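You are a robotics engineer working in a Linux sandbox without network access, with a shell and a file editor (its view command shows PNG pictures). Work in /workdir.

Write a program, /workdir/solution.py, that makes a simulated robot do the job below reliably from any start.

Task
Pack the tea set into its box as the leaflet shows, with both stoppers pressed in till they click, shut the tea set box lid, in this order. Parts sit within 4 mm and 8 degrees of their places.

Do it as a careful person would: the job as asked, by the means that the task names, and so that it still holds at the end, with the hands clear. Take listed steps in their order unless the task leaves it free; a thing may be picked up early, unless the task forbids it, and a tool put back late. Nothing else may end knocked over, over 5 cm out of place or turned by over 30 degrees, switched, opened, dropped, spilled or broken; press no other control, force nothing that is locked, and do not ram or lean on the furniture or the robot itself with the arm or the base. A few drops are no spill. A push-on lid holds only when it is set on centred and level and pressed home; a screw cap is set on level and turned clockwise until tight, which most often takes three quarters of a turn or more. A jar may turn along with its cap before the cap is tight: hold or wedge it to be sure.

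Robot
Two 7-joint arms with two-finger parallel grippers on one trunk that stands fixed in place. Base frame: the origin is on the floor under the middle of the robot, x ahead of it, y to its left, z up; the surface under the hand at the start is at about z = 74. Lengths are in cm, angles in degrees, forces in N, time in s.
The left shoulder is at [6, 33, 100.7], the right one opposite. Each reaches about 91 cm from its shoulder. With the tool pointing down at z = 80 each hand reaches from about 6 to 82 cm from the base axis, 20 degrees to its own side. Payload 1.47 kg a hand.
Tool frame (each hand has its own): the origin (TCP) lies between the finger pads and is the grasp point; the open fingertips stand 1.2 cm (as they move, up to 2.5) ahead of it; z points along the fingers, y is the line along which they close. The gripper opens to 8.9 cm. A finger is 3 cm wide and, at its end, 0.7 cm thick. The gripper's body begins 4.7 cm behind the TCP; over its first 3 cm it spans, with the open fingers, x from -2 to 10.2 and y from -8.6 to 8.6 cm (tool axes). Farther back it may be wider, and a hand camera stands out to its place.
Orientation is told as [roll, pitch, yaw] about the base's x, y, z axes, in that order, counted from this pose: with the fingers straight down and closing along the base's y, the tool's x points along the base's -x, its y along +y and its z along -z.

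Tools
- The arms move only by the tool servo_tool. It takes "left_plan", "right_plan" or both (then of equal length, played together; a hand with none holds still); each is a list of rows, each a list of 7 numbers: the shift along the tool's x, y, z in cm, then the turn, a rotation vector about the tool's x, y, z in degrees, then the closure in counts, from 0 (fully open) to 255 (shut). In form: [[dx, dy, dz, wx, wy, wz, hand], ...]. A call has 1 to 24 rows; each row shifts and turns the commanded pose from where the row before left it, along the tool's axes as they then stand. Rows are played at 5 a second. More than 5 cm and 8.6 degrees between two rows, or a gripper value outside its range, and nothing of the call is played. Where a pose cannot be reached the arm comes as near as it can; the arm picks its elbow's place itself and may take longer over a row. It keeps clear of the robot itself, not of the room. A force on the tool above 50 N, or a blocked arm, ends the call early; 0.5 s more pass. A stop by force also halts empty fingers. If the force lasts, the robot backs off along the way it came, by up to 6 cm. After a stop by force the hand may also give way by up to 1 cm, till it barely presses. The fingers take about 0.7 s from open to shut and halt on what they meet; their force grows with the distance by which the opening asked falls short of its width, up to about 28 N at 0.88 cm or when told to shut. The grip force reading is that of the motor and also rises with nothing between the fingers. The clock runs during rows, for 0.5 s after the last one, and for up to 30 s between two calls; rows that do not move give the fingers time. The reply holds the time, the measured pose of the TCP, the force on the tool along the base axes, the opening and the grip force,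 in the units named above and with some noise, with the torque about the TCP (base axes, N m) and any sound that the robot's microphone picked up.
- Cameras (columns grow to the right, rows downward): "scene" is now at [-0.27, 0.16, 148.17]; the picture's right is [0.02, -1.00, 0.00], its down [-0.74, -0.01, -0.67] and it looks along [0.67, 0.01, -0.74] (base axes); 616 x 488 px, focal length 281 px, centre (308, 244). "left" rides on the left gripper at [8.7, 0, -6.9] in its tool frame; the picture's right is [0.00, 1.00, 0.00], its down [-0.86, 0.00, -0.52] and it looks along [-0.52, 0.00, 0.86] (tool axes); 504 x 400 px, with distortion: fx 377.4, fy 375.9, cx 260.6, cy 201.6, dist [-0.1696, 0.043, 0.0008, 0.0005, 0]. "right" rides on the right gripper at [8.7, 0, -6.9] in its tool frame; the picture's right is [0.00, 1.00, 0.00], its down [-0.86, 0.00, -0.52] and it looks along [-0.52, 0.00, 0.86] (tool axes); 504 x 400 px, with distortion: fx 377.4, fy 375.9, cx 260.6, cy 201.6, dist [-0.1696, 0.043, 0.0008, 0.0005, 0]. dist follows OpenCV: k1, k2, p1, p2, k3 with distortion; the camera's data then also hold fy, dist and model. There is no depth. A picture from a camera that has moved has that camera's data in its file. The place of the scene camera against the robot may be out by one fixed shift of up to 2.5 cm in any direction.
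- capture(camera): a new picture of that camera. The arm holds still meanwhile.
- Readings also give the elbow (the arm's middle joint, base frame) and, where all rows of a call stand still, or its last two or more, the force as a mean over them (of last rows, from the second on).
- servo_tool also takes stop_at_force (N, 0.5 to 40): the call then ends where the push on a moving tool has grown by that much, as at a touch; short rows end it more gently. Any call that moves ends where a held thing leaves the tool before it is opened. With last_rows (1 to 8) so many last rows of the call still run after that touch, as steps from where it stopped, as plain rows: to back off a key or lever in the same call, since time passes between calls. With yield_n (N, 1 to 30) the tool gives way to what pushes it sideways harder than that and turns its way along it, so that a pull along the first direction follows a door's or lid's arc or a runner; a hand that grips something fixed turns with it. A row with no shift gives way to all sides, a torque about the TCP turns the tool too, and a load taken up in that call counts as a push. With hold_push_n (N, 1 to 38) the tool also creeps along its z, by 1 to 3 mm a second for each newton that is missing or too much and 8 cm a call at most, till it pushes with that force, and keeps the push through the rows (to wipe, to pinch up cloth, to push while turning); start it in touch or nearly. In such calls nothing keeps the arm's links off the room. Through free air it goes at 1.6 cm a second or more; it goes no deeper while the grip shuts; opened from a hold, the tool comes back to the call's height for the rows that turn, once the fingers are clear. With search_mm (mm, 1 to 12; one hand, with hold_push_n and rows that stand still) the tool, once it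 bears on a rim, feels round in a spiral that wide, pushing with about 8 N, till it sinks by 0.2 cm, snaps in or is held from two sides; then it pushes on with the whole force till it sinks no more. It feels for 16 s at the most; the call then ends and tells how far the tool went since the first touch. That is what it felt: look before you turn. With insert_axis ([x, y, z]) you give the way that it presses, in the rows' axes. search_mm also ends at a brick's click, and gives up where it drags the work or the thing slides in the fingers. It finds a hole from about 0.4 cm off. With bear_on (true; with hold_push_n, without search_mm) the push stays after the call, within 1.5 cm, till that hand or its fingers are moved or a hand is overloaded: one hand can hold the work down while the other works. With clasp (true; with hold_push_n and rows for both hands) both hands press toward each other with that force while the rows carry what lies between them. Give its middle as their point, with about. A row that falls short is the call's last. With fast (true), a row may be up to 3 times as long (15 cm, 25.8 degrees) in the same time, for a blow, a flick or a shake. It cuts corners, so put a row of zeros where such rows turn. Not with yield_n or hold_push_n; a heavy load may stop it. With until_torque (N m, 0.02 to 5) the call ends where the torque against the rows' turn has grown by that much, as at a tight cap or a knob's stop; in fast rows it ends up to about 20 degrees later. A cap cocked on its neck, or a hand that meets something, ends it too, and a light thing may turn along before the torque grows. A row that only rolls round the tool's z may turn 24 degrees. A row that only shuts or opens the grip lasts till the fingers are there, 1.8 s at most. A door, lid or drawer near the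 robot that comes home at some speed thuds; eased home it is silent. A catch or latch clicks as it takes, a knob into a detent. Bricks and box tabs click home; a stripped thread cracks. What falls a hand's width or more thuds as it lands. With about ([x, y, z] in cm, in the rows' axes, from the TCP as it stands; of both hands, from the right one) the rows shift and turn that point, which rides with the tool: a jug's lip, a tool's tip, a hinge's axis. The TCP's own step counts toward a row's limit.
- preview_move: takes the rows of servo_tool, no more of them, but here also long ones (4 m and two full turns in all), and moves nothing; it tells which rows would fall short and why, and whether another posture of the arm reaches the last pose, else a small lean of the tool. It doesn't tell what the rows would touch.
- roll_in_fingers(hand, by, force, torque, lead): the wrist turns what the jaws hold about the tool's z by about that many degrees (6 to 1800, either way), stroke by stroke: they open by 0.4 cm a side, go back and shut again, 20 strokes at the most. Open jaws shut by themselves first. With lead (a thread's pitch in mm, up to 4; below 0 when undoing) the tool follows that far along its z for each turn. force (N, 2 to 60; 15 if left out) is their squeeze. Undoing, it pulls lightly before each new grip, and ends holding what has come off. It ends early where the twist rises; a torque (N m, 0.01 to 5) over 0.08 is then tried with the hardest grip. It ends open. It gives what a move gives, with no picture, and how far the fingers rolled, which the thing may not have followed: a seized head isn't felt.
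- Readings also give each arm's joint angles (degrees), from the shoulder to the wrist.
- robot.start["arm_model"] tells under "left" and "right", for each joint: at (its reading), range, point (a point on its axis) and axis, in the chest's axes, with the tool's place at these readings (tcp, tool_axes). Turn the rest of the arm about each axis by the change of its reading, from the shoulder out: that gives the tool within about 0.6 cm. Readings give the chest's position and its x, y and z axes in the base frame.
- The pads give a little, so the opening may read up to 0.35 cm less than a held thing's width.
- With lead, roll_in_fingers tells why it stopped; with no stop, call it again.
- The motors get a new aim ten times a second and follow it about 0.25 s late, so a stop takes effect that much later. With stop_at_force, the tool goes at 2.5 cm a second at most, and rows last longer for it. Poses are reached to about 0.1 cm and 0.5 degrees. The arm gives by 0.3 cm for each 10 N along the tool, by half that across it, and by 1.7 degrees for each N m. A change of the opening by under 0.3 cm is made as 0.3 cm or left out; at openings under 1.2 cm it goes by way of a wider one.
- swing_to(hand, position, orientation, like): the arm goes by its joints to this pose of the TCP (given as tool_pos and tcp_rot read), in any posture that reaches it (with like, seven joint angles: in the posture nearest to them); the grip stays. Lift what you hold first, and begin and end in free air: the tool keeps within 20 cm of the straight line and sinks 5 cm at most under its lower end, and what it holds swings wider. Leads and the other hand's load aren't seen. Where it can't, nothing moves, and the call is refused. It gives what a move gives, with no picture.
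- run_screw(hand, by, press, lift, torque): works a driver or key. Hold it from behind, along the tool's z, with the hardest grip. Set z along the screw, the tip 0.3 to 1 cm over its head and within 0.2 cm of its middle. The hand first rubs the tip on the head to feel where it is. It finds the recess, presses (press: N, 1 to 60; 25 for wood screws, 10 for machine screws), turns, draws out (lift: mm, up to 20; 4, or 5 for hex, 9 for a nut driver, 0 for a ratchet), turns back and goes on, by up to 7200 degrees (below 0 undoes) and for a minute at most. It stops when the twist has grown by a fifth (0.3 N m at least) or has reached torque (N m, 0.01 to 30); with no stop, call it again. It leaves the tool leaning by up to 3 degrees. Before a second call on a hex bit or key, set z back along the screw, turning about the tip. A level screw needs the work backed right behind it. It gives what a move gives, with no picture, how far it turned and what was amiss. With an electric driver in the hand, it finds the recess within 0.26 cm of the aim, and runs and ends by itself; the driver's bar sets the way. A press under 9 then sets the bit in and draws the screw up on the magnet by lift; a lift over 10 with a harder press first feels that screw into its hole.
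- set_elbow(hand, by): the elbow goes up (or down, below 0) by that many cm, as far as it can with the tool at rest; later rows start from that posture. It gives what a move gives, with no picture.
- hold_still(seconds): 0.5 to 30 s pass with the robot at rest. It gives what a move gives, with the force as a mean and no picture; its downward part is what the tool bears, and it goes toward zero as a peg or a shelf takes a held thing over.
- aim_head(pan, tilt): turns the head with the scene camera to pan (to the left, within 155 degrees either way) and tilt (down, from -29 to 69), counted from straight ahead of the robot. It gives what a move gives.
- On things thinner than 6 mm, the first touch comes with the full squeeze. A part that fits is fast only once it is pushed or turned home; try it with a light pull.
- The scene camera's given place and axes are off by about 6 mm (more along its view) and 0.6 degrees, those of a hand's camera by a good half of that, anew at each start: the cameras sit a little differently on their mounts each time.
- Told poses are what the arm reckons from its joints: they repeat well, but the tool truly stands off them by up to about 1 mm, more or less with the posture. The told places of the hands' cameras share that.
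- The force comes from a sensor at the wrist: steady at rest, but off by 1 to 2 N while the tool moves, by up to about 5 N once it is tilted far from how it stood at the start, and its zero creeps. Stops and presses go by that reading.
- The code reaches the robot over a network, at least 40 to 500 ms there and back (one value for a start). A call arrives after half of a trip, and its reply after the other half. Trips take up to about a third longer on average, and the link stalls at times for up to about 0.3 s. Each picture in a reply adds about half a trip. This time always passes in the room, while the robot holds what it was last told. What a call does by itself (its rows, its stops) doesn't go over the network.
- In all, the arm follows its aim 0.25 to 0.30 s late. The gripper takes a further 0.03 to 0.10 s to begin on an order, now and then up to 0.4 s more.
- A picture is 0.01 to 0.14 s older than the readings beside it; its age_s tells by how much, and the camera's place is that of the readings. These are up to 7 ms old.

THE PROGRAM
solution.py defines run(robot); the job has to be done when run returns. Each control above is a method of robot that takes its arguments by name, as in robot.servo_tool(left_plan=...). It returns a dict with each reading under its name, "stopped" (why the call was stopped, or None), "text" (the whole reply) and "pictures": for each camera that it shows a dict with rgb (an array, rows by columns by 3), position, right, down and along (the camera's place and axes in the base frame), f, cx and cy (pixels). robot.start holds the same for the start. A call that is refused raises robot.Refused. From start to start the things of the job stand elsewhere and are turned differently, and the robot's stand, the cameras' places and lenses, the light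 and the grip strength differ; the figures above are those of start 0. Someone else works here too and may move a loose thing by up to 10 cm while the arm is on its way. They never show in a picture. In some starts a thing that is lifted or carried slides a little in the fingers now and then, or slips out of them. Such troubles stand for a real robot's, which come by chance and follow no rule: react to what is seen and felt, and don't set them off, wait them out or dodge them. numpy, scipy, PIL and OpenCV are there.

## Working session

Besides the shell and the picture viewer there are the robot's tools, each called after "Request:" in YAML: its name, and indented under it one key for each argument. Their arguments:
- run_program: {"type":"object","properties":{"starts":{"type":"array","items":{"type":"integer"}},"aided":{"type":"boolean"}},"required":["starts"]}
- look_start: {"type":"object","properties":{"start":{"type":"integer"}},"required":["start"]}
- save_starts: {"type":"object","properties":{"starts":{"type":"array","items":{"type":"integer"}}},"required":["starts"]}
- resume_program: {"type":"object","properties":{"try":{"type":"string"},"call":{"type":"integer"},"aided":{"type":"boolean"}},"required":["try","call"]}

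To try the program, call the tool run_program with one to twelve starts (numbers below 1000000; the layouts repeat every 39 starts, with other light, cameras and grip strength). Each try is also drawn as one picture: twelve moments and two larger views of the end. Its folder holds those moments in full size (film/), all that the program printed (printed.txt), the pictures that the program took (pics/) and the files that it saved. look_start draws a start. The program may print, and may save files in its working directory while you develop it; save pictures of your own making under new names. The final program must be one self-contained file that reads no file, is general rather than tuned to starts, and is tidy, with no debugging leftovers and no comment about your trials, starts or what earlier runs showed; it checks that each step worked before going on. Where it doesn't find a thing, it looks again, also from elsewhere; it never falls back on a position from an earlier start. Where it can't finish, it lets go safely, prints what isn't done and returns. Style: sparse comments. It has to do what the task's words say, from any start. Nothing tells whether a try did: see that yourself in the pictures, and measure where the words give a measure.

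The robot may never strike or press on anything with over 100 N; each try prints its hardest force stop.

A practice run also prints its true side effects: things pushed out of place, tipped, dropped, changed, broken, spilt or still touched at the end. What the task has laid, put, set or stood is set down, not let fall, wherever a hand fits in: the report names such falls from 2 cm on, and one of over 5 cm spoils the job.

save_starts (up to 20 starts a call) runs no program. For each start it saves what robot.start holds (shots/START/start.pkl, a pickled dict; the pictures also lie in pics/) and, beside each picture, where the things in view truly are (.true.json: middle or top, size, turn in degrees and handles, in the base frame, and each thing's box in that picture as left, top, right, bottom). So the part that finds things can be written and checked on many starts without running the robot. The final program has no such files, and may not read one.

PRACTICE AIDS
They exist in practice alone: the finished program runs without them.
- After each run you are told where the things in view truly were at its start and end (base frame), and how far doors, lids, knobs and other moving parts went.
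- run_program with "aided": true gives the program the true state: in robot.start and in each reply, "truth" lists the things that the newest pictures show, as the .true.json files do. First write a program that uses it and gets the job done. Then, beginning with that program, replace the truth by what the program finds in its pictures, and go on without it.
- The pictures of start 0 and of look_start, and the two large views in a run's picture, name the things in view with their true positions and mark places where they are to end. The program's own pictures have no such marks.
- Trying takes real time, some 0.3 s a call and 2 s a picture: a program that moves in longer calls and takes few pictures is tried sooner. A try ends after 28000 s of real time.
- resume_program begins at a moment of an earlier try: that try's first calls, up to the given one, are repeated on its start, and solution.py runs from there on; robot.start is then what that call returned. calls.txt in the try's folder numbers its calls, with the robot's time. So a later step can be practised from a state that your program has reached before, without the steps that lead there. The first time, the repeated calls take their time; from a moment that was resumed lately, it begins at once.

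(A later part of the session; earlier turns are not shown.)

```bash
cd /workdir/dev; cat ed.py build.sh trace.py pics.py mkset.py tdet.py feat.py feat2.py; ls -la /tmp/*.pkl
```

```text
def sub(f,a,b,n=1):
    f='/workdir/'+f; s=open(f).read(); assert s.count(a)>=1,(f,a); open(f,'w').write(s.replace(a,b,n))
def cut(f,a,b,new):
    f='/workdir/'+f; s=open(f).read(); i=s.index(a); j=s.index(b,i+1) if b else len(s); open(f,'w').write(s[:i]+new+s[j:])
A,B,C,D,E,F,G,T='src/a_models.py src/b_arm.py src/c_vision.py src/d_scene.py src/e_world.py src/f_plan.py src/g_job.py dev/trace.py'.split()
#!/bin/sh
cd /workdir; cat src/*.py > solution.py; [ "$1" = final ] || cat dev/trace.py >> solution.py; python3 -c "import ast;ast.parse(open('solution.py').read())"


# ---- development tracing
import pickle, traceback, sys, time
_LOG, _PICS, _TXT = [], [], []
np.set_printoptions(precision=2, suppress=True, linewidth=200)
def _say(*a): _TXT.append(' '.join(str(x) for x in a))
def _elbow(h, out):
    a = copy.copy(next(a for a in _P.arms if a.side == h)); a.reading = out
    return np.round(out[h + '_elbow'] - a.chain.forward(a.chain.solve(a.state[None])[0])[2][0, 3]).astype(int)
class _Robot:
    def __init__(s, r): s.r, s.start, s.Refused, s.n, s.clock, s.truth = r, r.start, r.Refused, 0, 0, []
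    def __getattr__(s, name):
        def call(**k):
            out = getattr(s.r, name)(**k); s.n += 1; s.clock = out.get('clock', s.clock)
            who = [f.name for f in traceback.extract_stack()[:-1] if f.name not in ('w', '<module>', 'run', 'work', 'play', 'follow', '_run0') and 'solution' in f.filename][-4:]
            if len(_PICS) >= _LIMIT['pics']: raise _Abort
            if name == 'capture':
                p = dict(out['pictures'][k['camera']]); p['rgb'] = cv2.imencode('.png', p['rgb'])[1]
                arm = next((a for a in _P.arms if a.side == k['camera']), None); s.truth = out.get('truth', [])
                _PICS.append(dict(n=s.n, who=who, pic=p, side=k['camera'], truth=s.truth, tool=arm and arm.pose, opening=arm and float(arm.read('opening')), eye=arm and arm.eye.copy(), balance=arm and arm.balance.copy(),
                                  box=_P.world.box.copy(), angle=_P.world.angle, load=arm and arm.load and (arm.load.kind.name, arm.load.pose.copy()), parts=[(q.kind.name, q.pose.copy(), q.seat and SEATS.index(q.seat)) for q in _P.world.parts]))
                _say(s.n, 'PIC', len(_PICS) - 1, k['camera'], '>'.join(who))
            else:
                h = k.get('hand') or ('left' if 'left_plan' in k else 'right')
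                heard = [l for l in out['text'].splitlines() if l.startswith('heard')]
                _say(s.n, '%.0f' % s.clock, h[0], '>'.join(who), len(k.get(h + '_plan', [])), np.array(out[h + '_tool_pos']), np.array(out[h + '_tcp_rot']), 'F', np.array(out[h + '_wrist_force']), 'o', out[h + '_opening'], out[h + '_grip_force'], 'J', np.round(out[h + '_joint angles']).astype(int), 'M', np.array(out[h + '_moment']), *heard, (out['stopped'] or '')[:90])
            return out
        return call
def _wrap(name):
    f = globals()[name]
    def w(view, *a, **k):
        r = f(view, *a, **k)
        caller = sys._getframe(1).f_code.co_name
        if caller not in ('settle', 'fit_part', 'judge', 'find_pockets'):
            T0 = a[1] if name != 'find_pockets' else a[0]; B = k.get('axes'); B = T0 if B is None else B
            _say('   ', caller, getattr(a[0], 'name', 'box'), 'agree %.2f' % r[1], 'd', B[:3, :3].T @ (r[0] - T0)[:3, 3], 'rot', B[:3, :3].T @ Rotation.from_matrix(r[0][:3, :3] @ T0[:3, :3].T).as_rotvec(degrees=True))
        return r
    globals()[name] = w
for _n in ('fit', 'fit_part', 'find_pockets'): _wrap(_n)
_judge = judge
def judge(view, colour, point, turn):
    o = _judge(view, colour, point, turn)
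    if sys._getframe(1).f_code.co_name == 'inspect': _say('    judge', [(k.name, round(v[0], 2), (v[1][:2, 3] - point[:2]).round(2).tolist()) for k, v in o.items()])
    return o
_print = print
class _Abort(BaseException): pass
_LIMIT = dict(pics=140, prints=6)
_NP = [0]
def print(*a):
    _say('!!', *a); _print('[%d]' % _P.robot.n, *a); _NP[0] += 1
    if _NP[0] >= _LIMIT['prints']: raise _Abort
def _true(part):
    tr = _P.robot.truth; box = [t for t in tr if t['name'] == 'tea set box']; key = part.kind.name.split()[-1]
    ts = [t for t in tr if t['name'].endswith(key)]
    if not ts: return None
    t = min(ts, key=lambda t: norm(np.array(t['centre']) - apply(part.pose, (0, 0, part.kind.height / 2))))
    B = _P.world.box if part.seat else frame()
    ref = _P.world.seat_pose(part.seat) if part.seat else part.pose
    return 'true', (np.array(t['centre']) - apply(ref, (0, 0, part.kind.height / 2))) @ ref[:3, :3], 'yaw', round(wrap(t['yaw'] - yaw_of(ref), part.kind.period or 1e-9)), 'tilt', t.get('tilt'), 'box', box and (np.array(box[0]['centre'][:2]) - _P.world.box[:2, 3])
def _meth(cls, name, show):
    f = getattr(cls, name)
    def w(self, *a, **k):
        r = f(self, *a, **k); _say('  ##', name, show(self, a, r)); return r
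    setattr(cls, name, w)
_meth(Packer, 'calibrate', lambda s, a, r: (a[0].eye, a[0].balance, s.world.box[:3, 3], round(yaw_of(s.world.box), 2)))
_meth(World, 'note', lambda s, a, r: 'missing ' + ','.join(k.name for k in s.missing().elements()) + ' | extra ' + ','.join(k.name for k in (Counter(p.kind for p in s.parts) - Counter(q.kind for q in SEATS)).elements()))
_meth(Packer, 'reach_for', lambda s, a, r: (a[0].kind.name, a[0].at, round(yaw_of(a[0].pose)), r.arm.side, r.take, r.put, r.short, _true(a[0])))
_meth(Packer, 'sits_well', lambda s, a, r: (a[1].kind.name, bool(r), twist(inverse(s.world.seat_pose(a[1].seat)) @ a[1].pose), _true(a[1])))
_Packer = Packer
def Packer(robot):
    global _P
    _P = _Packer(robot); return _P
_run0 = run
def run(robot):
    t0 = time.process_time()
    try: _run0(_Robot(robot))
    except _Abort: _print('aborted')
    except Exception: _print(traceback.format_exc()[-350:]); _say(traceback.format_exc())
    finally:
        open('trace.txt', 'w').write('\n'.join(_TXT)); pickle.dump(_PICS, open('pics.pkl', 'wb'))
        np.savez_compressed('map.npz', seen=_P.world.seen, bare=_P.world.bare, clutter=_P.world.clutter)
        _print('calls', _P.robot.n, 'pics', len(_PICS), 'cpu %.0f' % (time.process_time() - t0))
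from load import *
import pickle,glob
def pics(run):
    P=pickle.load(open(glob.glob(f'/workdir/runs/{run}*/pics.pkl')[0],'rb'))
    for p in P: p['pic']['rgb']=cv2.imdecode(p['pic']['rgb'],1)
    return P
def mkview(p,eye=None):
    v=View(p['pic'],p['balance'] if p['balance'] is not None else (0,0))
    if p['side']!='scene':
        v.mount(p['eye'] if eye is None else eye); b=finger_balls(p['opening']); v.cover_balls(apply(p['tool'],b[:,:3]),b[:,3]+0.4)
    return v
class Canvas:
    def __init__(s,p,k=2): s.k=k; s.im=cv2.resize(p['pic']['rgb'][...,::-1],None,fx=k,fy=k,interpolation=cv2.INTER_CUBIC)
    def dots(s,px,c,r=1):
        for x in np.reshape(px,(-1,2)):
            if np.isfinite(x).all() and abs(x).max()<3000: cv2.circle(s.im,tuple((((x+0.5)*s.k-0.5)*16).round().astype(int).tolist()),int(r*16),c,-1,cv2.LINE_AA,4)
    def out(s,t=''):
        im=np.ascontiguousarray(s.im[::-1,::-1]); cv2.putText(im,str(t),(5,20),0,0.6,(0,0,255),2); return im
def sheet(ims,cols,f='/workdir/dev/v.png'):
    ims=list(ims)
    while len(ims)%cols: ims.append(np.zeros_like(ims[0]))
    cv2.imwrite(f,np.vstack([np.hstack(ims[i:i+cols]) for i in range(0,len(ims),cols)]))
# cache of views with truth: list of dict(tag,pic,balance,eye,tool,opening,box,angle,things=[(name,xy,yaw)])
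from pics import *
from data import *
import sys,os
NAME={'pet':'tea pet','rest':'lid rest'}
out=[]
for s in STARTS:
    o,st=survey(s);box,P=parts(s);B=frame([*box['centre'][:2],74],box['yaw']);bal={};eye={}
    for tag,h,rd,pic,tr in sorted(o,key=lambda o:o[0]!='box'):
        if h=='scene': continue
        if h not in bal:
            v=View(pic);ring=apply(B,outline(rectangle(-22,22,-15,11,0),1)[:,0]);bal[h]=np.nanmedian(v.sample(v.project(ring)),0)[:2]
        T=frame(rd[h+'_tool_pos']);T[:3,:3]=Rotation.from_euler('xyz',rd[h+'_tcp_rot'],degrees=True).as_matrix()@DOWN
        out.append(dict(tag=f's{s}{h[0]}{tag}',side=h,pic=pic,balance=bal[h],eye=np.zeros(6),tool=T,opening=rd[h+'_opening'],box=B,angle=108,s=s,things=[(NAME.get(k,k),t['centre'][:2],t['yaw']) for k,t in P]))
for run in sys.argv[1:]:
  for d in sorted(glob.glob(f'/workdir/runs/{run}*')):
    name=os.path.basename(d);s=int(name.split('start')[1]);P=pics(name);L=[(NAME.get(k,k),t['centre'][:2],t['yaw']) for k,t in parts(s%39)[1]]
    last={p['side']:p for p in P}
    for i,p in enumerate(P):
        if p['side']=='scene' or p['load'] or i<3 or not p['truth']: continue
        th=[]
        for t in p['truth']:
            k=KIND.get(t['name']) or (t['name'].split()[-1] if t['name'].split()[-1] in('caddy','stopper') else None)
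            if not k or t.get('tilt',0)>5 or t['foot_top_z'][0]>74.2: continue
            k=NAME.get(k,k)
            if k in('caddy','stopper'):
                m=min([l for l in L if l[0].endswith(k)],key=lambda l:abs(l[1][1]-t['centre'][1]));k=m[0]
                if abs(m[1][1]-t['centre'][1])>14 and len([l for l in L if l[0].endswith(k[6:])])==1: k=dict(white='black',black='white')[k[:5]]+k[5:]
            th.append((k,t['centre'][:2],t['yaw']))
        if len(p['truth'])>=16: th+=[l for l in L if all(norm(np.subtract(l[1],t[1]))>1 for t in th) and not any(q[2] is not None and q[0]==l[0] for q in p['parts'])]
        q={k:p[k] for k in('side','pic','tool','opening','box','angle')};q.update(tag=f'{name[:3]}s{s}#{i}',eye=last[p['side']]['eye'],balance=last[p['side']]['balance'],s=s,things=th,who=p['who'])
        if i<11: q['box']=P[11]['box']
        out.append(q)
for q in out: q['pic']=dict(q['pic'],rgb=cv2.imencode('.png',q['pic']['rgb'])[1])
pickle.dump(out,open('/tmp/set.pkl','wb'));print(len(out))
from pics import *
import collections,sys,time
from multiprocessing import Pool
cv2.setNumThreads(1)
SET=pickle.load(open('/tmp/set.pkl','rb'));K={k.name:k for k in KINDS}
def getv(i):
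    p=dict(SET[i]);p['pic']=dict(p['pic'],rgb=cv2.imdecode(p['pic']['rgb'],1));v=mkview(p);v.solids=box_solids(p['box'],p['angle']);return p,v
def tpose(n,c,y): return frame([*c,74],y if K[n].period else 0)@frame((0.35*(n=='pot'),0,0))
def visible(p,v,j):
    n,c,y=p['things'][j];T=tpose(n,c,y)
    if v.depth(T[:3,3])>48 or v.depth(T[:3,3])<6: return 0
    sol=[cuboid(frame([*c2,74]),(-r,r),(-r,r),(0,K[n2].height)) for k,(n2,c2,y2) in enumerate(p['things']) if k!=j for r in [K[n2].radius*.85]]
    return v.but(solids=v.solids+sol).shows(apply(T,silhouette(v,K[n],T)[:,0])).mean()
def crop(p,v,T,kind,text,size=160,draw=True):
    m=apply(T,(0,0,kind.height/2));c=v.project(m);k=size/2/(max(np.abs(kind.hull[:,0]).max()+1.2,4)*v.scale(m))
    M=np.array([[-k,0,size/2+k*c[0]],[0,-k,size/2+k*c[1]]]);im=cv2.warpAffine(p['pic']['rgb'][...,::-1],M,(size,size),flags=cv2.INTER_CUBIC)
    if draw:
        for x in v.project(apply(T,silhouette(v,kind,T,16)[:,0]))@M[:,:2].T+M[:,2]: cv2.circle(im,tuple((x*16).round().astype(int).tolist()),12,(0,0,255),-1,cv2.LINE_AA,4)
    for r,t in enumerate(text): cv2.putText(im,t,(2,11+r*(size-15)),0,0.38,(0,255,255),1)
    return im
def one(i):
    p,v=getv(i);t0=time.time();B=inverse(p['box'])
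    def ok(pt): l=apply(B,pt);return (abs(l[0])>HALF_X or abs(l[1])>HALF_Y) and 20<pt[0]<100 and abs(pt[1])<70
    pa=[b for b in blobs(v) if ok(b[1])];D=[d for d in detect(v,pa) if ok(d[0][d[1]][1][:3,3])];dt=time.time()-t0;R=[];used=set()
    for j,(n,c,y) in enumerate(p['things']):
        T=tpose(n,c,y);vis=visible(p,v,j);m=[k for k,(o,kd) in enumerate(D) if kd.name==n and norm((o[kd][1]-T)[:2,3])<1.5]
        used|=set(m)
        if m:
            o,kd=D[m[0]];R.append(('hit' if vis>.85 else 'part',n,o[kd][0],norm((o[kd][1]-T)[:2,3]) if p['eye'].any() else np.nan,None))
        elif vis>.85:
            cand=any(b[0]==K[n].colour and norm((b[1]-T[:3,3])[:2])<K[n].radius+1.5 for b in pa)
            o=judge(v,K[n].colour,T[:3,3]+UP*K[n].height/2,y).get(K[n],[0])
            R.append(('miss',n,0,0,crop(p,v,T,K[n],[f'{i} {n}','%s %.2f'%('' if cand else 'NOBLOB',o[0])])))
    for k,(o,kd) in enumerate(D):
        if k not in used: R.append(('false',kd.name,o[kd][0],0,crop(p,v,o[kd][1],kd,[f'{i} {kd.name}','%.2f'%o[kd][0]])))
    return R,dt
if __name__=='__main__':
    step=int(sys.argv[1]) if sys.argv[1:] else 1
    with Pool(2) as pool: out=pool.map(one,range(0,len(SET),step),4)
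    R=[r for o in out for r in o[0]];print('s/pic %.2f'%np.mean([o[1] for o in out]))
    for n in K:
        c=collections.Counter(r[0] for r in R if r[1]==n);h=np.array([r[2:4] for r in R if r[1]==n and r[0]=='hit'])
        print('%-14s'%n,*['%s %3d'%(k,c[k]) for k in('hit','miss','part','false')],'score',np.percentile(h[:,0],[5,50]),'err',np.nanpercentile(h[:,1],[50,95]))
    for w in('miss','false'):
        ims=[r[4] for r in sorted(R,key=lambda r:r[1]) if r[0]==w];ims=ims[::len(ims)//73+1]
        if ims: sheet(ims,12,f'/workdir/dev/{w}.png')
from tdet import *
def hyp(i):
    p,v=getv(i);B=inverse(p['box']);R=[]
    def ok(pt): l=apply(B,pt);return (abs(l[0])>HALF_X or abs(l[1])>HALF_Y) and 20<pt[0]<100 and abs(pt[1])<70
    for col,pt,turn in blobs(v):
        if not ok(pt): continue
        for k in KINDS:
            if k.colour!=col: continue
            T,ag=settle(v,k,pt,turn);e=evidence(v,k,T)
            if e is None or e[-1]<.55 or ag<.25 or not ok(T[:3,3]): continue
            d=min([(norm((tpose(*t)-T)[:2,3]),j) for j,t in enumerate(p['things']) if t[0]==k.name]+[(9,-1)])
            R.append((i,k.name,d[0],d[1],np.r_[ag,e],T))
    return R,[(i,j,t[0],visible(p,v,j)) for j,t in enumerate(p['things'])]
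if __name__=='__main__':
    with Pool(2) as pool: out=pool.map(hyp,range(0,len(SET),int(sys.argv[1])),4)
    pickle.dump(([r for o in out for r in o[0]],[r for o in out for r in o[1]]),open('/tmp/feat.pkl','wb'))
import pickle,numpy as np,collections
np.set_printoptions(precision=2,suppress=True,linewidth=190)
H,V=pickle.load(open('/tmp/feat.pkl','rb'));X=np.array([h[4] for h in H]);d=np.array([h[2] for h in H]);N=np.array([h[1] for h in H])
got={(h[0],h[3]) for h in H if h[2]<1.0}
print('agree sharp ring tint notsame bare heart shown')
for n in dict.fromkeys(N):
    vis=[v for v in V if v[2]==n and v[3]>.85];print('%-13s'%n,'cand %d/%d'%(sum(v[:2] in got for v in vis),len(vis)),'pos5',np.percentile(X[(N==n)&(d<1)],7,axis=0)[:7],'pos50',np.median(X[(N==n)&(d<1)],0)[:7],'neg',((N==n)&(d>1.5)).sum(),np.percentile(X[(N==n)&(d>1.5)],85,axis=0)[:7] if ((N==n)&(d>1.5)).any() else '')
-rw-r--r-- 1 agent agent   4680491 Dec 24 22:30 /tmp/feat.pkl
-rw-r--r-- 1 agent agent 168434129 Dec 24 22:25 /tmp/set.pkl
```

```bash
cd /workdir/dev; python3 feat2.py; python3 -c "import sklearn" ; cat load.py; cat mkexp.py
```

```text
agree sharp ring tint notsame bare heart shown
white caddy   cand 45/52 pos5 [0.58 0.87 0.35 0.47 0.86 0.89 0.27] pos50 [0.95 1.   1.   0.91 1.   1.   0.81] neg 2325 [0.43 0.47 0.45 0.57 1.   1.   0.81]
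white stopper cand 60/63 pos5 [0.79 0.92 0.92 0.74 1.   0.88 0.7 ] pos50 [0.96 1.   1.   1.   1.   1.   1.  ] neg 3076 [0.5  0.54 0.54 0.77 0.98 1.   0.62]
black caddy   cand 61/81 pos5 [0.4  0.62 0.51 0.6  0.66 0.89 0.56] pos50 [0.62 0.89 0.97 0.87 0.9  1.   0.88] neg 1547 [0.47 0.56 0.58 0.84 0.84 1.   0.56]
black stopper cand 51/64 pos5 [0.5  0.69 0.69 0.51 0.68 0.89 0.56] pos50 [0.74 0.91 0.91 0.93 0.87 1.   0.94] neg 1931 [0.57 0.66 0.66 0.98 0.88 1.   1.  ]
pitcher       cand 61/78 pos5 [0.48 0.85 0.41 0.67 0.89 0.72 0.38] pos50 [0.7  0.98 0.94 0.96 1.   0.97 0.91] neg 984 [0.5  0.79 1.   0.63 1.   1.   1.  ]
pot           cand 61/61 pos5 [0.52 0.75 0.46 0.84 0.79 0.67 0.44] pos50 [0.85 0.87 1.   1.   0.86 0.84 1.  ] neg 754 [0.39 0.61 0.81 0.39 1.   1.   0.88]
strainer      cand 80/80 pos5 [0.49 0.88 0.55 0.72 0.98 0.82 0.62] pos50 [0.81 1.   0.98 0.99 1.   1.   1.  ] neg 1079 [0.49 0.87 0.83 0.9  1.   1.   0.19]
pot lid       cand 102/104 pos5 [0.79 0.96 0.96 0.48 1.   0.81 0.38] pos50 [1.   1.   1.   0.99 1.   1.   0.94] neg 1346 [0.69 0.98 0.98 1.   0.82 0.66 1.  ]
cup           cand 428/436 pos5 [0.6  0.91 0.91 0.78 1.   0.79 0.88] pos50 [0.96 1.   1.   1.   1.   1.   1.  ] neg 630 [0.69 0.97 0.97 1.   1.   0.94 1.  ]
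tea pet       cand 78/83 pos5 [0.48 0.88 0.88 0.44 1.   0.67 0.5 ] pos50 [0.7  1.   1.   0.76 1.   1.   1.  ] neg 36 [0.43 0.57 0.57 0.27 1.   0.21 0.81]
scoop         cand 84/84 pos5 [0.47 0.88 0.88 0.8  0.93 0.56 1.  ] pos50 [0.8  0.98 0.98 0.96 1.   1.   1.  ] neg 215 [0.62 0.78 0.78 0.77 1.   0.73 1.  ]
lid rest      cand 86/86 pos5 [0.62 0.95 0.95 0.77 1.   0.92 0.49] pos50 [1. 1. 1. 1. 1. 1. 1.] neg 72 [0.66 0.57 0.57 0.97 0.83 0.46 1.  ]
import glob
SRC=''.join(open(f).read() for f in sorted(glob.glob('/workdir/src/*.py')))
open('/tmp/sol_all.py','w').write(SRC)
import sys;sys.path.insert(0,'/tmp')
from sol_all import *
np.set_printoptions(precision=2,suppress=True,linewidth=170)
import sys,glob
from data import parts
NAME={'pet':'tea pet','rest':'lid rest'}
def build(body,starts):
    L=[]
    for s in starts:
        box,P=parts(s%39); L.append((box['centre'][:2],[(NAME.get(k,k),t['centre'][:2],t['yaw']) for k,t in P]))
    src=''.join(open(f).read() for f in sorted(glob.glob('/workdir/src/*.py')))
    src+='\nLAYOUTS=%r\n'%L+'''
def true_parts(w):
    K={k.name:k for k in KINDS}; P=min(LAYOUTS,key=lambda l:norm(w.box[:2,3]-l[0]))[1]
    w.parts=[Part(K[k],frame([*c,74],y if K[k].period else 0)) for k,c,y in P]
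'''+body+open('/workdir/dev/trace.py').read()
    open('/workdir/solution.py','w').write(src)Traceback (most recent call last):
  File "<string>", line 1, in <module>
    import sklearn
ModuleNotFoundError: No module named 'sklearn'
```

View /workdir/start0/pics/000_scene.png

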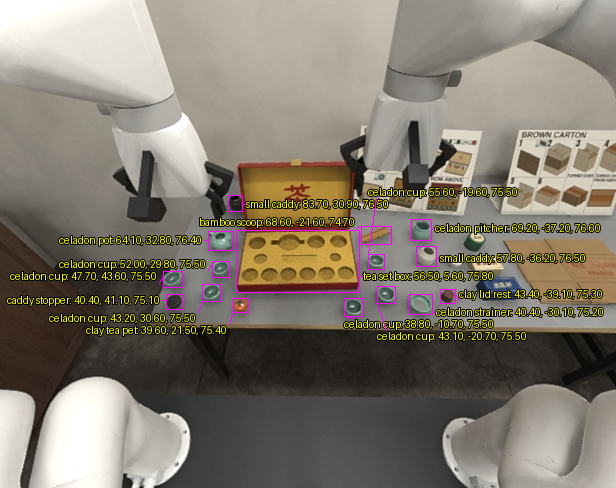

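```bash
cd /workdir/dev; cat > feat3.py <<'E'
import pickle,numpy as np,collections
from scipy.optimize import minimize
np.set_printoptions(precision=2,suppress=True,linewidth=190)
H,V=pickle.load(open('/tmp/feat.pkl','rb'));X=np.array([h[4] for h in H]);d=np.array([h[2] for h in H]);N=np.array([h[1] for h in H])
m=(d<0.8)|(d>1.5);y=(d<0.8)[m]*1.
for nm,F in(('lin',X),('log',np.log(0.1+0.9*X))):
    A=np.c_[F[m],np.ones(m.sum())]
    def loss(w): z=A@w;return (np.logaddexp(0,z)-y*z).sum()+0.1*(w[:-1]**2).sum()
    w=minimize(loss,np.zeros(A.shape[1])).x;print(nm,w,loss(w))
def rep(S,ths):
    for n in dict.fromkeys(N):
        p=S[(N==n)&(d<.8)];q=S[(N==n)&(d>1.5)];print('%-13s'%n,len(p),np.percentile(p,[3,10,25,50]),'neg>',[(q>t).sum() for t in ths],np.sort(q)[::-1][:6])
for nm,w in (('a',[1,1,.5,.7,1,.5,.7,0]),):
    S=np.prod((0.1+0.9*X)**(np.array(w)/2),1);print(nm);rep(S,(.4,.5,.6,.7))
E
python3 feat3.py
```

```text
lin [  4.11   9.72   0.17   1.65   5.15   2.22   3.59  -0.45 -22.06] 884.3220166567053
log [ 3.1   9.42 -0.22  1.25  4.27  1.7   1.99  0.24  3.69] 850.1202374607659
a
white caddy   60 [0.16 0.55 0.74 0.86] neg> [np.int64(0), np.int64(0), np.int64(0), np.int64(0)] [0.38 0.36 0.3  0.29 0.28 0.28]
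white stopper 73 [0.72 0.81 0.87 0.96] neg> [np.int64(52), np.int64(46), np.int64(46), np.int64(44)] [1.   1.   1.   1.   1.   0.99]
black caddy   63 [0.38 0.49 0.58 0.66] neg> [np.int64(22), np.int64(4), np.int64(0), np.int64(0)] [0.52 0.52 0.51 0.5  0.5  0.48]
black stopper 54 [0.4  0.46 0.61 0.7 ] neg> [np.int64(240), np.int64(107), np.int64(52), np.int64(19)] [0.96 0.94 0.88 0.87 0.87 0.86]
pitcher       89 [0.3  0.42 0.62 0.76] neg> [np.int64(243), np.int64(39), np.int64(2), np.int64(0)] [0.61 0.6  0.59 0.59 0.57 0.57]
pot           80 [0.36 0.53 0.68 0.75] neg> [np.int64(23), np.int64(2), np.int64(0), np.int64(0)] [0.58 0.54 0.47 0.47 0.46 0.46]
strainer      101 [0.33 0.69 0.81 0.89] neg> [np.int64(15), np.int64(3), np.int64(0), np.int64(0)] [0.55 0.55 0.54 0.48 0.48 0.48]
pot lid       126 [0.48 0.59 0.69 0.96] neg> [np.int64(183), np.int64(46), np.int64(13), np.int64(4)] [0.81 0.71 0.7  0.7  0.7  0.67]
cup           582 [0.54 0.76 0.89 0.95] neg> [np.int64(101), np.int64(43), np.int64(16), np.int64(3)] [0.82 0.73 0.71 0.7  0.69 0.68]
tea pet       106 [0.32 0.49 0.66 0.75] neg> [np.int64(0), np.int64(0), np.int64(0), np.int64(0)] [0.19 0.17 0.16 0.16 0.16 0.15]
scoop         103 [0.46 0.62 0.71 0.86] neg> [np.int64(22), np.int64(12), np.int64(4), np.int64(2)] [0.94 0.82 0.64 0.62 0.58 0.57]
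lid rest      99 [0.58 0.74 0.88 0.99] neg> [np.int64(0), np.int64(0), np.int64(0), np.int64(0)] [0.36 0.34 0.33 0.33 0.32 0.31]
```

```bash
cd /workdir/dev; cat > /tmp/e.py <<'E'
from ed import *
cut(C,'def evidence(','def blobs(','''def likeness(view, kind, pose):
    """How much the picture looks like this kind at this pose, and the share of its outline in view."""
    edges = silhouette(view, kind, pose)
    pixels, normals = on_screen(view, edges, pose)
    shown = view.shows(apply(pose, edges[:, 0]))
    if shown.sum() < 12:
        return 0.0, 0.0
    pixels, normals, scale = pixels[shown], normals[shown], float(view.scale(pose[:3, 3]))

    def crisp(pixels, normals):
        across, along = (contrast(view, pixels, d, max(1.5, 0.08 * scale)) for d in (normals, normals[:, ::-1] * [-1, 1]))
        return np.clip((across - along) / 0.1, 0, 1).mean()

    def around(*distances):
        return np.nan_to_num(view.sample(pixels[:, None] + normals[:, None] * np.c_[list(distances)] * scale), nan=4.0)

    inside, outside = around(-0.2, -0.4, -0.6), around(max(0.3, 3.5 / scale))
    table = np.percentile(around(1.0, 1.5)[..., 2], 65)
    heart = view.sample(view.project(apply(pose, circle(*kind.heart[:2], 16))))
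    runs_on = coloured(outside, kind.colour, inside[..., 2].mean() + 0.4 if kind.colour == 'black' else table)
    sharp = crisp(pixels, normals)
    signs = np.array([sharp, crisp(*on_screen(view, kind.inner, pose)) if kind.rings else sharp,
                      coloured(inside, kind.colour, table).mean(), 1 - runs_on.mean(),
                      (norm(outside[..., :2]) < 0.1).mean(), coloured(heart, kind.heart[2], table).mean()])
    return float(np.prod((0.1 + 0.9 * signs)**[0.75, 0.15, 0.3, 0.6, 0.25, 0.35])), shown.mean()


''')
cut(C,'def settle(','def foam_edges(','''@dataclass
class Sighting:
    kind: Kind
    pose: np.ndarray
    score: float
    shown: float


def judge(view, colour, point, turn):
    """Sightings of the kinds that could stand on the table with their middle seen near a point."""
    sightings = []
    for kind in KINDS:
        if kind.colour == colour:
            pose = frame([*view.point_at(view.project(point), TABLE + kind.cloud[:, 2].mean())[0, :2], TABLE], turn)
            pose = search(view, np.r_[silhouette(view, kind, pose, 32), kind.inner[::2]], pose, 1.3, 0.16)
            if likeness(view, kind, pose)[0] > 0.15:
                pose, agree = fit_part(view, kind, pose, (1, 1, 0, 0, 0, 0 if kind.round else 10), (0.3, 0.2, 0.15))
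                score, shown = likeness(view, kind, pose)
                score *= np.sqrt(agree) * min(1, shown / 0.7)
                if shown > 0.55 and score > 0.3:
                    sightings.append(Sighting(kind, pose, score, shown))
    return sightings


def detect(view, sightings):
    """The sightings in one list for each thing, the likeliest first."""
    groups, taken = [], np.zeros(view.covered.shape, np.uint8)
    for one in sorted(sightings, key=lambda s: -s.score - 0.12 * s.kind.radius):
        rivals = [group for group in groups
                  if norm((group[0].pose - one.pose)[:2, 3]) < 0.85 * (group[0].kind.radius + one.kind.radius)]
        points = apply(one.pose, one.kind.cloud)
        if rivals:
            if all(other.kind is not one.kind for other in rivals[0]) and one.kind.colour == rivals[0][0].kind.colour:
                rivals[0].append(one)
        elif one.score > 0.5 and view.sample(view.project(points), taken, 0).mean() < 0.5:
            groups.append([one])
            view.paint(points, taken)
    return groups


''')
cut(E,'    def note(self','        credit = ','''    def note(self, view):
        """Enter what a picture shows: the parts on the table, and where it is bare."""
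        sightings = [one for patch in blobs(view) if self.on_table(patch[1]) for one in judge(view, *patch)
                     if self.on_table(one.pose[:3, 3], 0.5)]
        found = []
        for group in detect(view, sightings):
            at = group[0].pose[:3, 3]
            part = min((p for p in self.loose() if p not in found), key=lambda p: norm(p.at - at), default=None)
            if part is None or norm(part.at - at) > 2.5:
                part = Part(group[0].kind, group[0].pose)
                self.parts.append(part)
            self.update(part, view, group)
            found.append(part)
        for part in self.loose():
            if (part not in found and self.on_table(part.at) and self.in_view(view, part.at[None])[0]
                    and view.scale(part.at) > 0.4 * part.weight and likeness(view, part.kind, part.pose)[0] < 0.15):
                self.forget(part, 14)
''')
sub(E,'''        for _, point, _ in patches:
            if all(norm(part.at - point) > part.kind.radius + 3 for part in self.parts):
                credit[norm(self.cells - point) < 3] *= 0.4
''','''        for one in sightings:
            if all(norm(part.at - one.pose[:3, 3]) > part.kind.radius + 3 for part in self.parts):
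                credit[norm(self.cells - one.pose[:3, 3]) < 3] *= 0.4
''')
cut(E,'    def update(self','        if kind is not part.kind or','''    def update(self, part, view, sightings):
        weight = max(one.shown for one in sightings)**2 * float(view.scale(part.at))
        for one in sightings:
            part.votes[one.kind] = part.votes.get(one.kind, 0) + one.score * weight**2
        kind = max(part.votes, key=part.votes.get)
        pose = next((one.pose for one in sightings if one.kind is kind), None)
        if pose is None:
            return
''')
sub('dev/tdet.py','''D=[d for d in detect(v,pa) if ok(d[0][d[1]][1][:3,3])]''','''D=[({g[0].kind:(g[0].score,g[0].pose)},g[0].kind) for g in detect(v,[o for b in pa for o in judge(v,*b) if ok(o.pose[:3,3])])]''')
sub('dev/tdet.py','''o=judge(v,K[n].colour,T[:3,3]+UP*K[n].height/2,y).get(K[n],[0])''','''o=[q.score for q in judge(v,K[n].colour,T[:3,3]+UP*K[n].height/2,y) if q.kind is K[n]]+[0]''')
sub('dev/tdet.py','''and 20<pt[0]<100 and abs(pt[1])<70''','''and 20<pt[0]<100 and abs(pt[1])<70 and not (pt[0]>p['box'][0,3]+18 and pt[1]<p['box'][1,3]-14)''')
E
PYTHONPATH=. python3 /tmp/e.py && time python3 tdet.py 1
```

```text
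s/pic 0.50
white caddy    hit  43 miss   9 part  11 false   0 score [0.7  0.88] err [0.1  0.23]
black caddy    hit  48 miss  33 part   2 false   2 score [0.54 0.65] err [0.13 0.23]
pitcher        hit  57 miss  21 part  13 false   1 score [0.61 0.78] err [0.12 0.32]
pot            hit  60 miss   1 part  16 false   0 score [0.59 0.72] err [0.41 0.6 ]
white stopper  hit  61 miss   2 part  15 false  46 score [0.79 0.96] err [0.16 0.26]
black stopper  hit  41 miss  23 part   4 false  34 score [0.57 0.76] err [0.14 0.28]
strainer       hit  76 miss   4 part  17 false   1 score [0.7  0.91] err [0.15 0.35]
pot lid        hit  98 miss   6 part  26 false  11 score [0.6  0.98] err [0.16 0.33]
lid rest       hit  86 miss   0 part  11 false   0 score [0.77 1.  ] err [0.16 0.33]
scoop          hit  60 miss  24 part  16 false   2 score [0.59 0.87] err [0.14 0.32]
tea pet        hit  75 miss   8 part  15 false   0 score [0.58 0.77] err [0.14 0.39]
cup            hit 430 miss   6 part 150 false  10 score [0.79 0.96] err [0.13 0.28]
real	2m52.510s
user	5m37.297s
sys	0m3.119s
```

View /workdir/dev/miss.png

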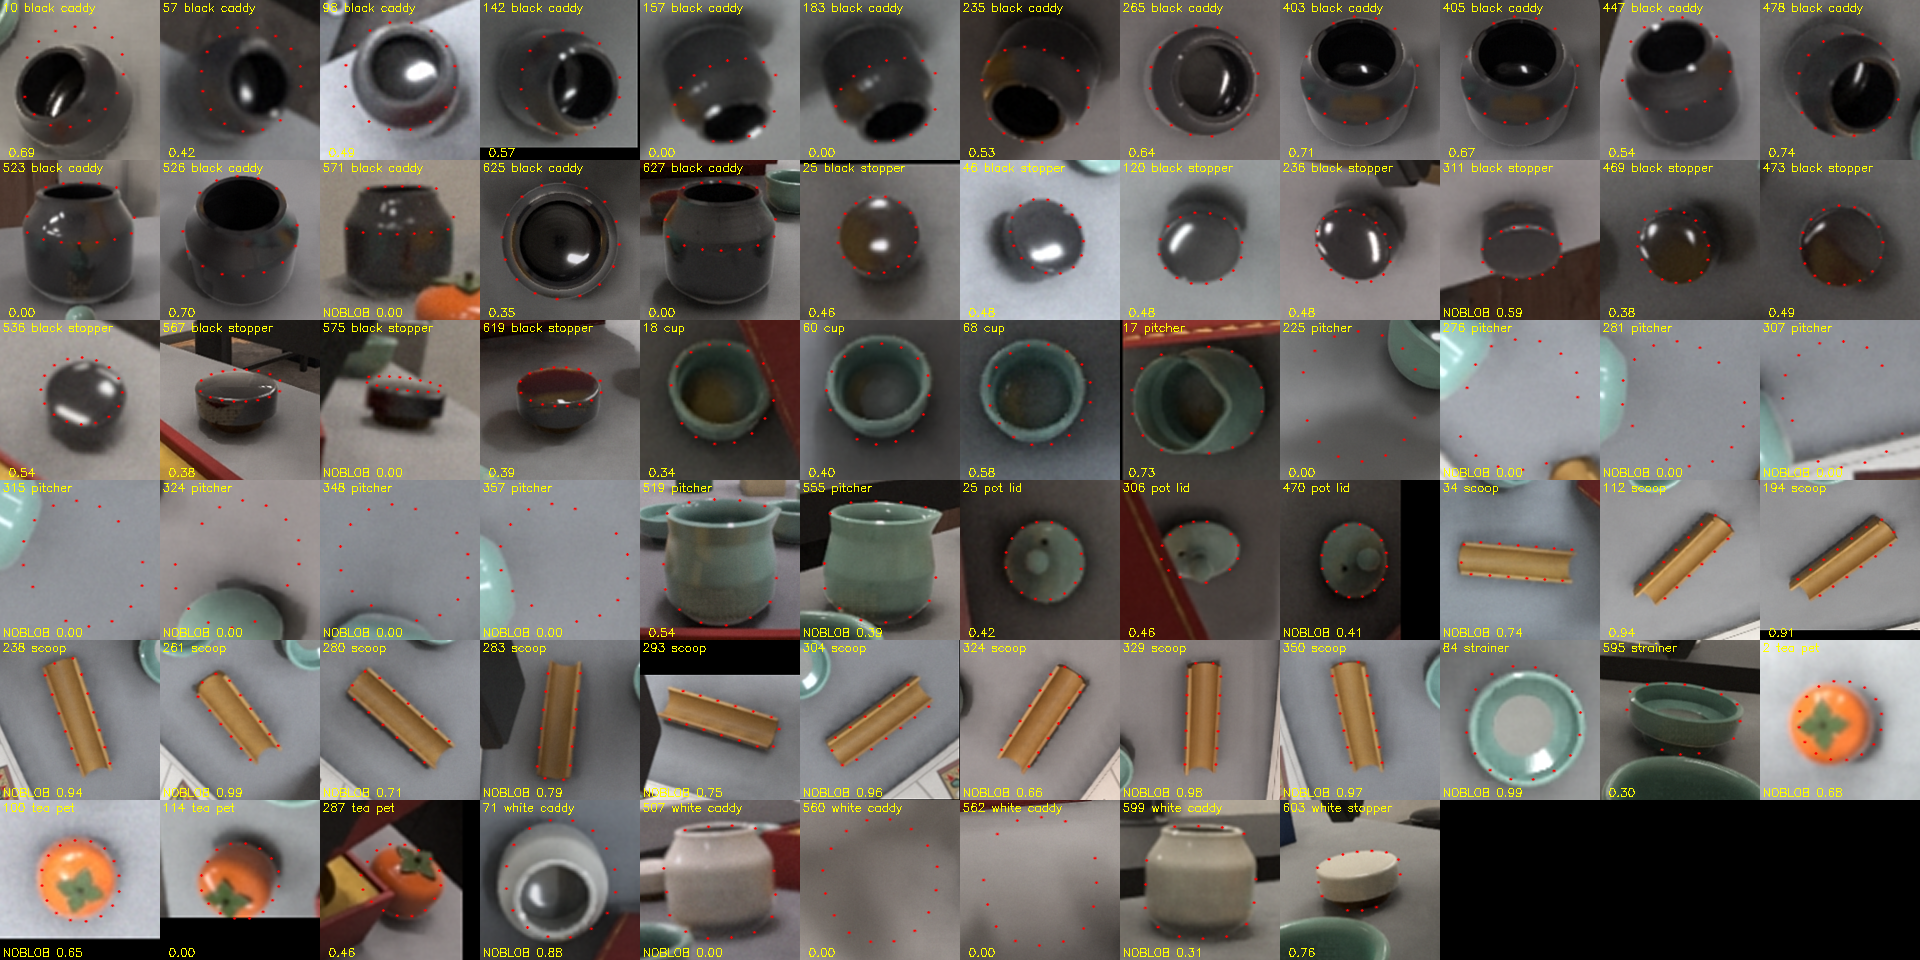

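View /workdir/dev/false.png

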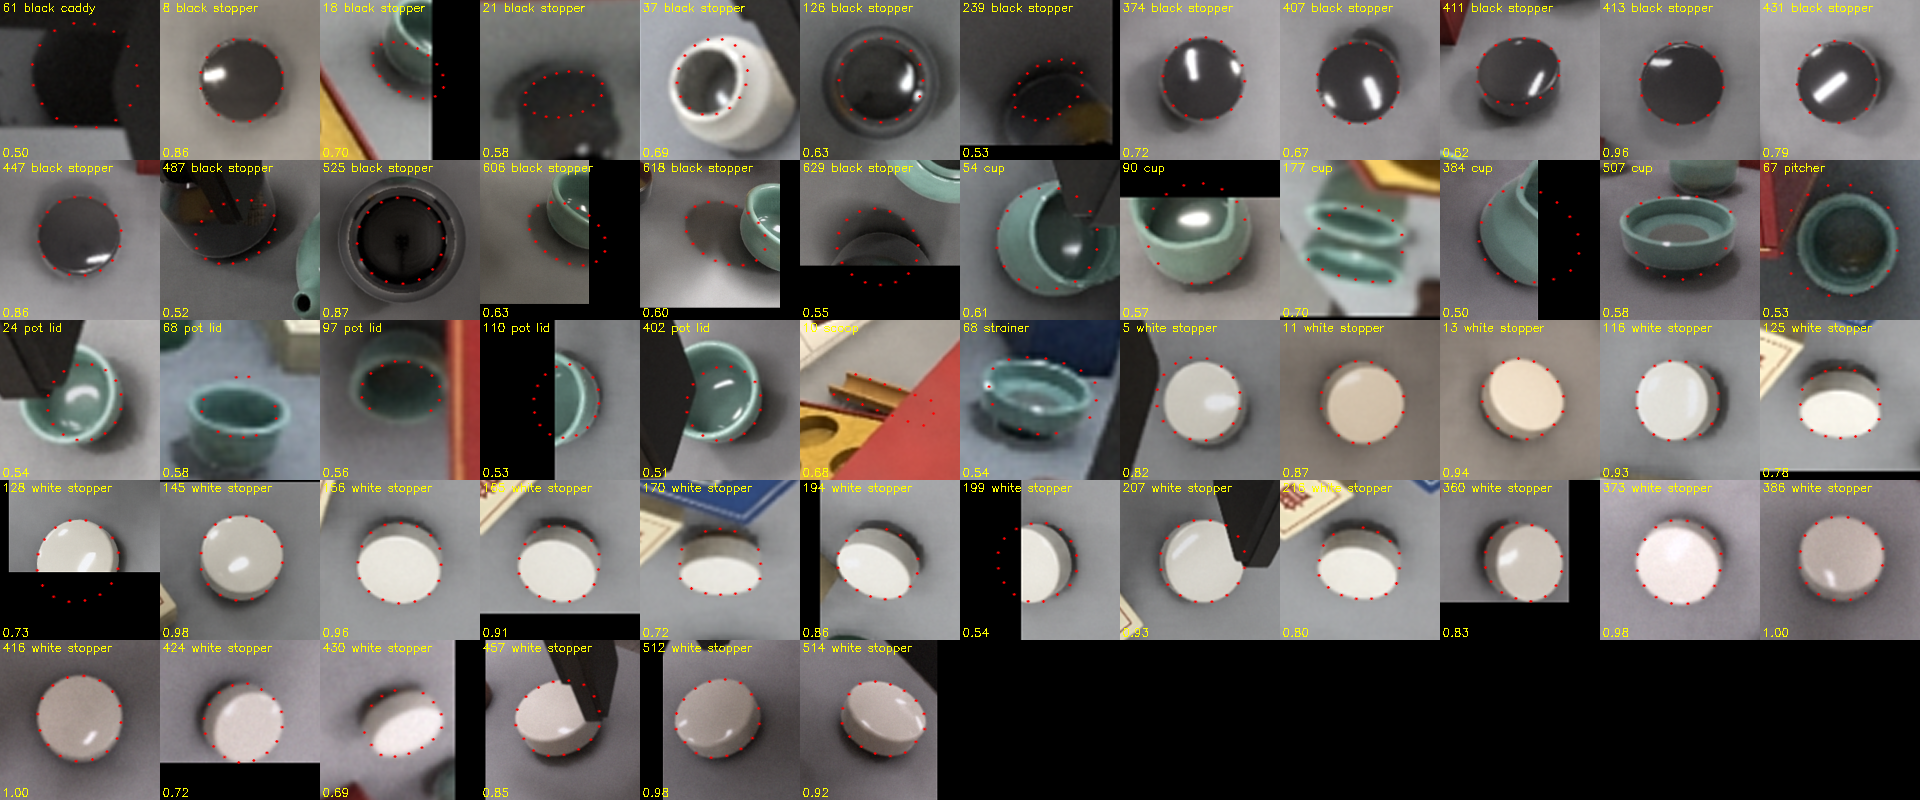

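```bash
cd /workdir/dev; cat > /tmp/e.py <<'E'
from ed import *
sub(A,'''        self.inner = ''','''        self.patch = ('hollow', self.height) if self.heart[2] == 'hollow' else (self.colour, self.cloud[:, 2].mean())
        self.inner = ''')
sub(C,'''    """(colour, table point, direction) for each patch that could be a part."""''','''    """(kind, pose) for each patch of colour that could be a part on the table."""''')
sub(C,'for colour in dict.fromkeys(kind.colour for kind in KINDS):','for colour in dict.fromkeys(kind.patch[0] for kind in KINDS):')
sub(C,'''                found.append((colour, point, turn))
''','''                found += [(kind, frame([*view.point_at(view.project(point), TABLE + kind.patch[1])[0, :2], TABLE], turn))
                          for kind in KINDS if kind.patch[0] == colour]
''')
cut(C,'def judge(','def detect(','''def judge(view, guesses):
    """Sightings for those of the guesses (kind, pose on the table) that the picture bears out."""
    sightings = []
    for kind, pose in guesses:
        pose = search(view, np.r_[silhouette(view, kind, pose, 32), kind.inner[::2]], pose, 1.3, 0.16)
        if likeness(view, kind, pose)[0] > 0.15:
            pose, agree = fit_part(view, kind, pose, (1, 1, 0, 0, 0, 0 if kind.round else 10), (0.3, 0.2, 0.15))
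            score, shown = likeness(view, kind, pose)
            score *= np.sqrt(agree) * min(1, shown / 0.7) * FAINT.get(kind, 1)
            if shown > 0.55 and score > 0.3:
                sightings.append(Sighting(kind, pose, score, shown))
    return sightings


''')
sub(A,'''
# The box: origin''','''FAINT = {BLACK_CADDY: 1.35, BLACK_STOPPER: 1.12}    # makes up for edges that hardly show

# The box: origin''')
sub(E,'''        sightings = [one for patch in blobs(view) if self.on_table(patch[1]) for one in judge(view, *patch)
                     if self.on_table(one.pose[:3, 3], 0.5)]
''','''        guesses = [(kind, pose) for kind, pose in blobs(view) if self.on_table(pose[:3, 3])]
        sightings = [one for one in judge(view, guesses) if self.on_table(one.pose[:3, 3], 0.5)]
''')
sub(E,'''            if part is None or norm(part.at - at) > 2.5:
''','''            if part is None or norm(part.at - at) > 2.5:
                if group[0].shown < 0.85 and group[0].score < 0.7:
                    continue
''')
sub(G,'''        options = judge(view, kind.colour, part.at + UP * kind.height / 2, yaw_of(part.pose))
        if options:
            part.weight = 0
            self.world.update(part, view, options)
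        if kind not in options or options[kind][0] < 0.35:
''','''        sightings = judge(view, [(other, part.pose) for other in KINDS if other.colour == kind.colour])
        if sightings:
            part.weight = 0
            self.world.update(part, view, sightings)
        if not any(one.kind is kind and one.score > 0.35 for one in sightings):
''')
sub('dev/tdet.py','''pa=[b for b in blobs(v) if ok(b[1])];D=[({g[0].kind:(g[0].score,g[0].pose)},g[0].kind) for g in detect(v,[o for b in pa for o in judge(v,*b) if ok(o.pose[:3,3])])]''','''pa=[b for b in blobs(v) if ok(b[1][:3,3])];D=[({g[0].kind:(g[0].score,g[0].pose)},g[0].kind) for g in detect(v,[o for o in judge(v,pa) if ok(o.pose[:3,3])]) if g[0].shown>=.85 or g[0].score>=.7]''')
sub('dev/tdet.py','''cand=any(b[0]==K[n].colour and norm((b[1]-T[:3,3])[:2])<K[n].radius+1.5 for b in pa)''','''cand=any(b[0] is K[n] and norm((b[1]-T)[:2,3])<2 for b in pa)''')
sub('dev/tdet.py','''o=[q.score for q in judge(v,K[n].colour,T[:3,3]+UP*K[n].height/2,y) if q.kind is K[n]]+[0]''','''o=[q.score for q in judge(v,[(K[n],T)])]+[0]''')
sub('dev/tdet.py','''elif vis>.85:''','''elif vis>.85 and ok(T[:3,3]) and not(n=='pitcher' and p['tag'][:3]=='021' and p['s'] in(0,12)):''')
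sub('dev/tdet.py','''if k not in used:''','''if k not in used and kd.name!='white stopper':''')
cut(T,'_judge = judge','_print = print','''_judge = judge
def judge(view, guesses):
    o = _judge(view, guesses)
    if sys._getframe(1).f_code.co_name == 'inspect': _say('    judge', [(v.kind.name, round(float(v.score), 2), round(float(v.shown), 2), (v.pose - guesses[0][1])[:2, 3].round(2).tolist()) for v in o])
    return o
''')
E
PYTHONPATH=. python3 /tmp/e.py && time python3 tdet.py 1 && python3 -c "
import cv2,numpy as np
a=np.vstack([cv2.imread('miss.png'),cv2.imread('false.png')]);cv2.imwrite('v.png',cv2.resize(a,None,fx=.8,fy=.8,interpolation=cv2.INTER_AREA))"
```

```text
s/pic 0.45
white caddy    hit  43 miss   7 part   8 false   0 score [0.7  0.88] err [0.1  0.23]
black caddy    hit  69 miss  12 part   3 false   1 score [0.64 0.87] err [0.14 0.28]
pitcher        hit  57 miss   5 part  10 false   0 score [0.61 0.78] err [0.12 0.32]
pot            hit  60 miss   1 part  10 false   0 score [0.59 0.72] err [0.41 0.6 ]
white stopper  hit  61 miss   2 part  12 false   0 score [0.79 0.96] err [0.16 0.26]
black stopper  hit  45 miss  19 part   3 false  35 score [0.55 0.83] err [0.14 0.28]
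strainer       hit  76 miss   3 part  13 false   0 score [0.7  0.91] err [0.15 0.35]
pot lid        hit  98 miss   6 part  20 false   5 score [0.6  0.98] err [0.16 0.33]
lid rest       hit  86 miss   0 part   7 false   0 score [0.77 1.  ] err [0.16 0.33]
scoop          hit  60 miss   3 part   8 false   1 score [0.59 0.87] err [0.14 0.32]
tea pet        hit  75 miss   8 part  12 false   0 score [0.58 0.77] err [0.14 0.39]
cup            hit 430 miss   5 part 132 false   3 score [0.79 0.96] err [0.13 0.28]
real	2m34.807s
user	5m2.287s
sys	0m3.047s
```

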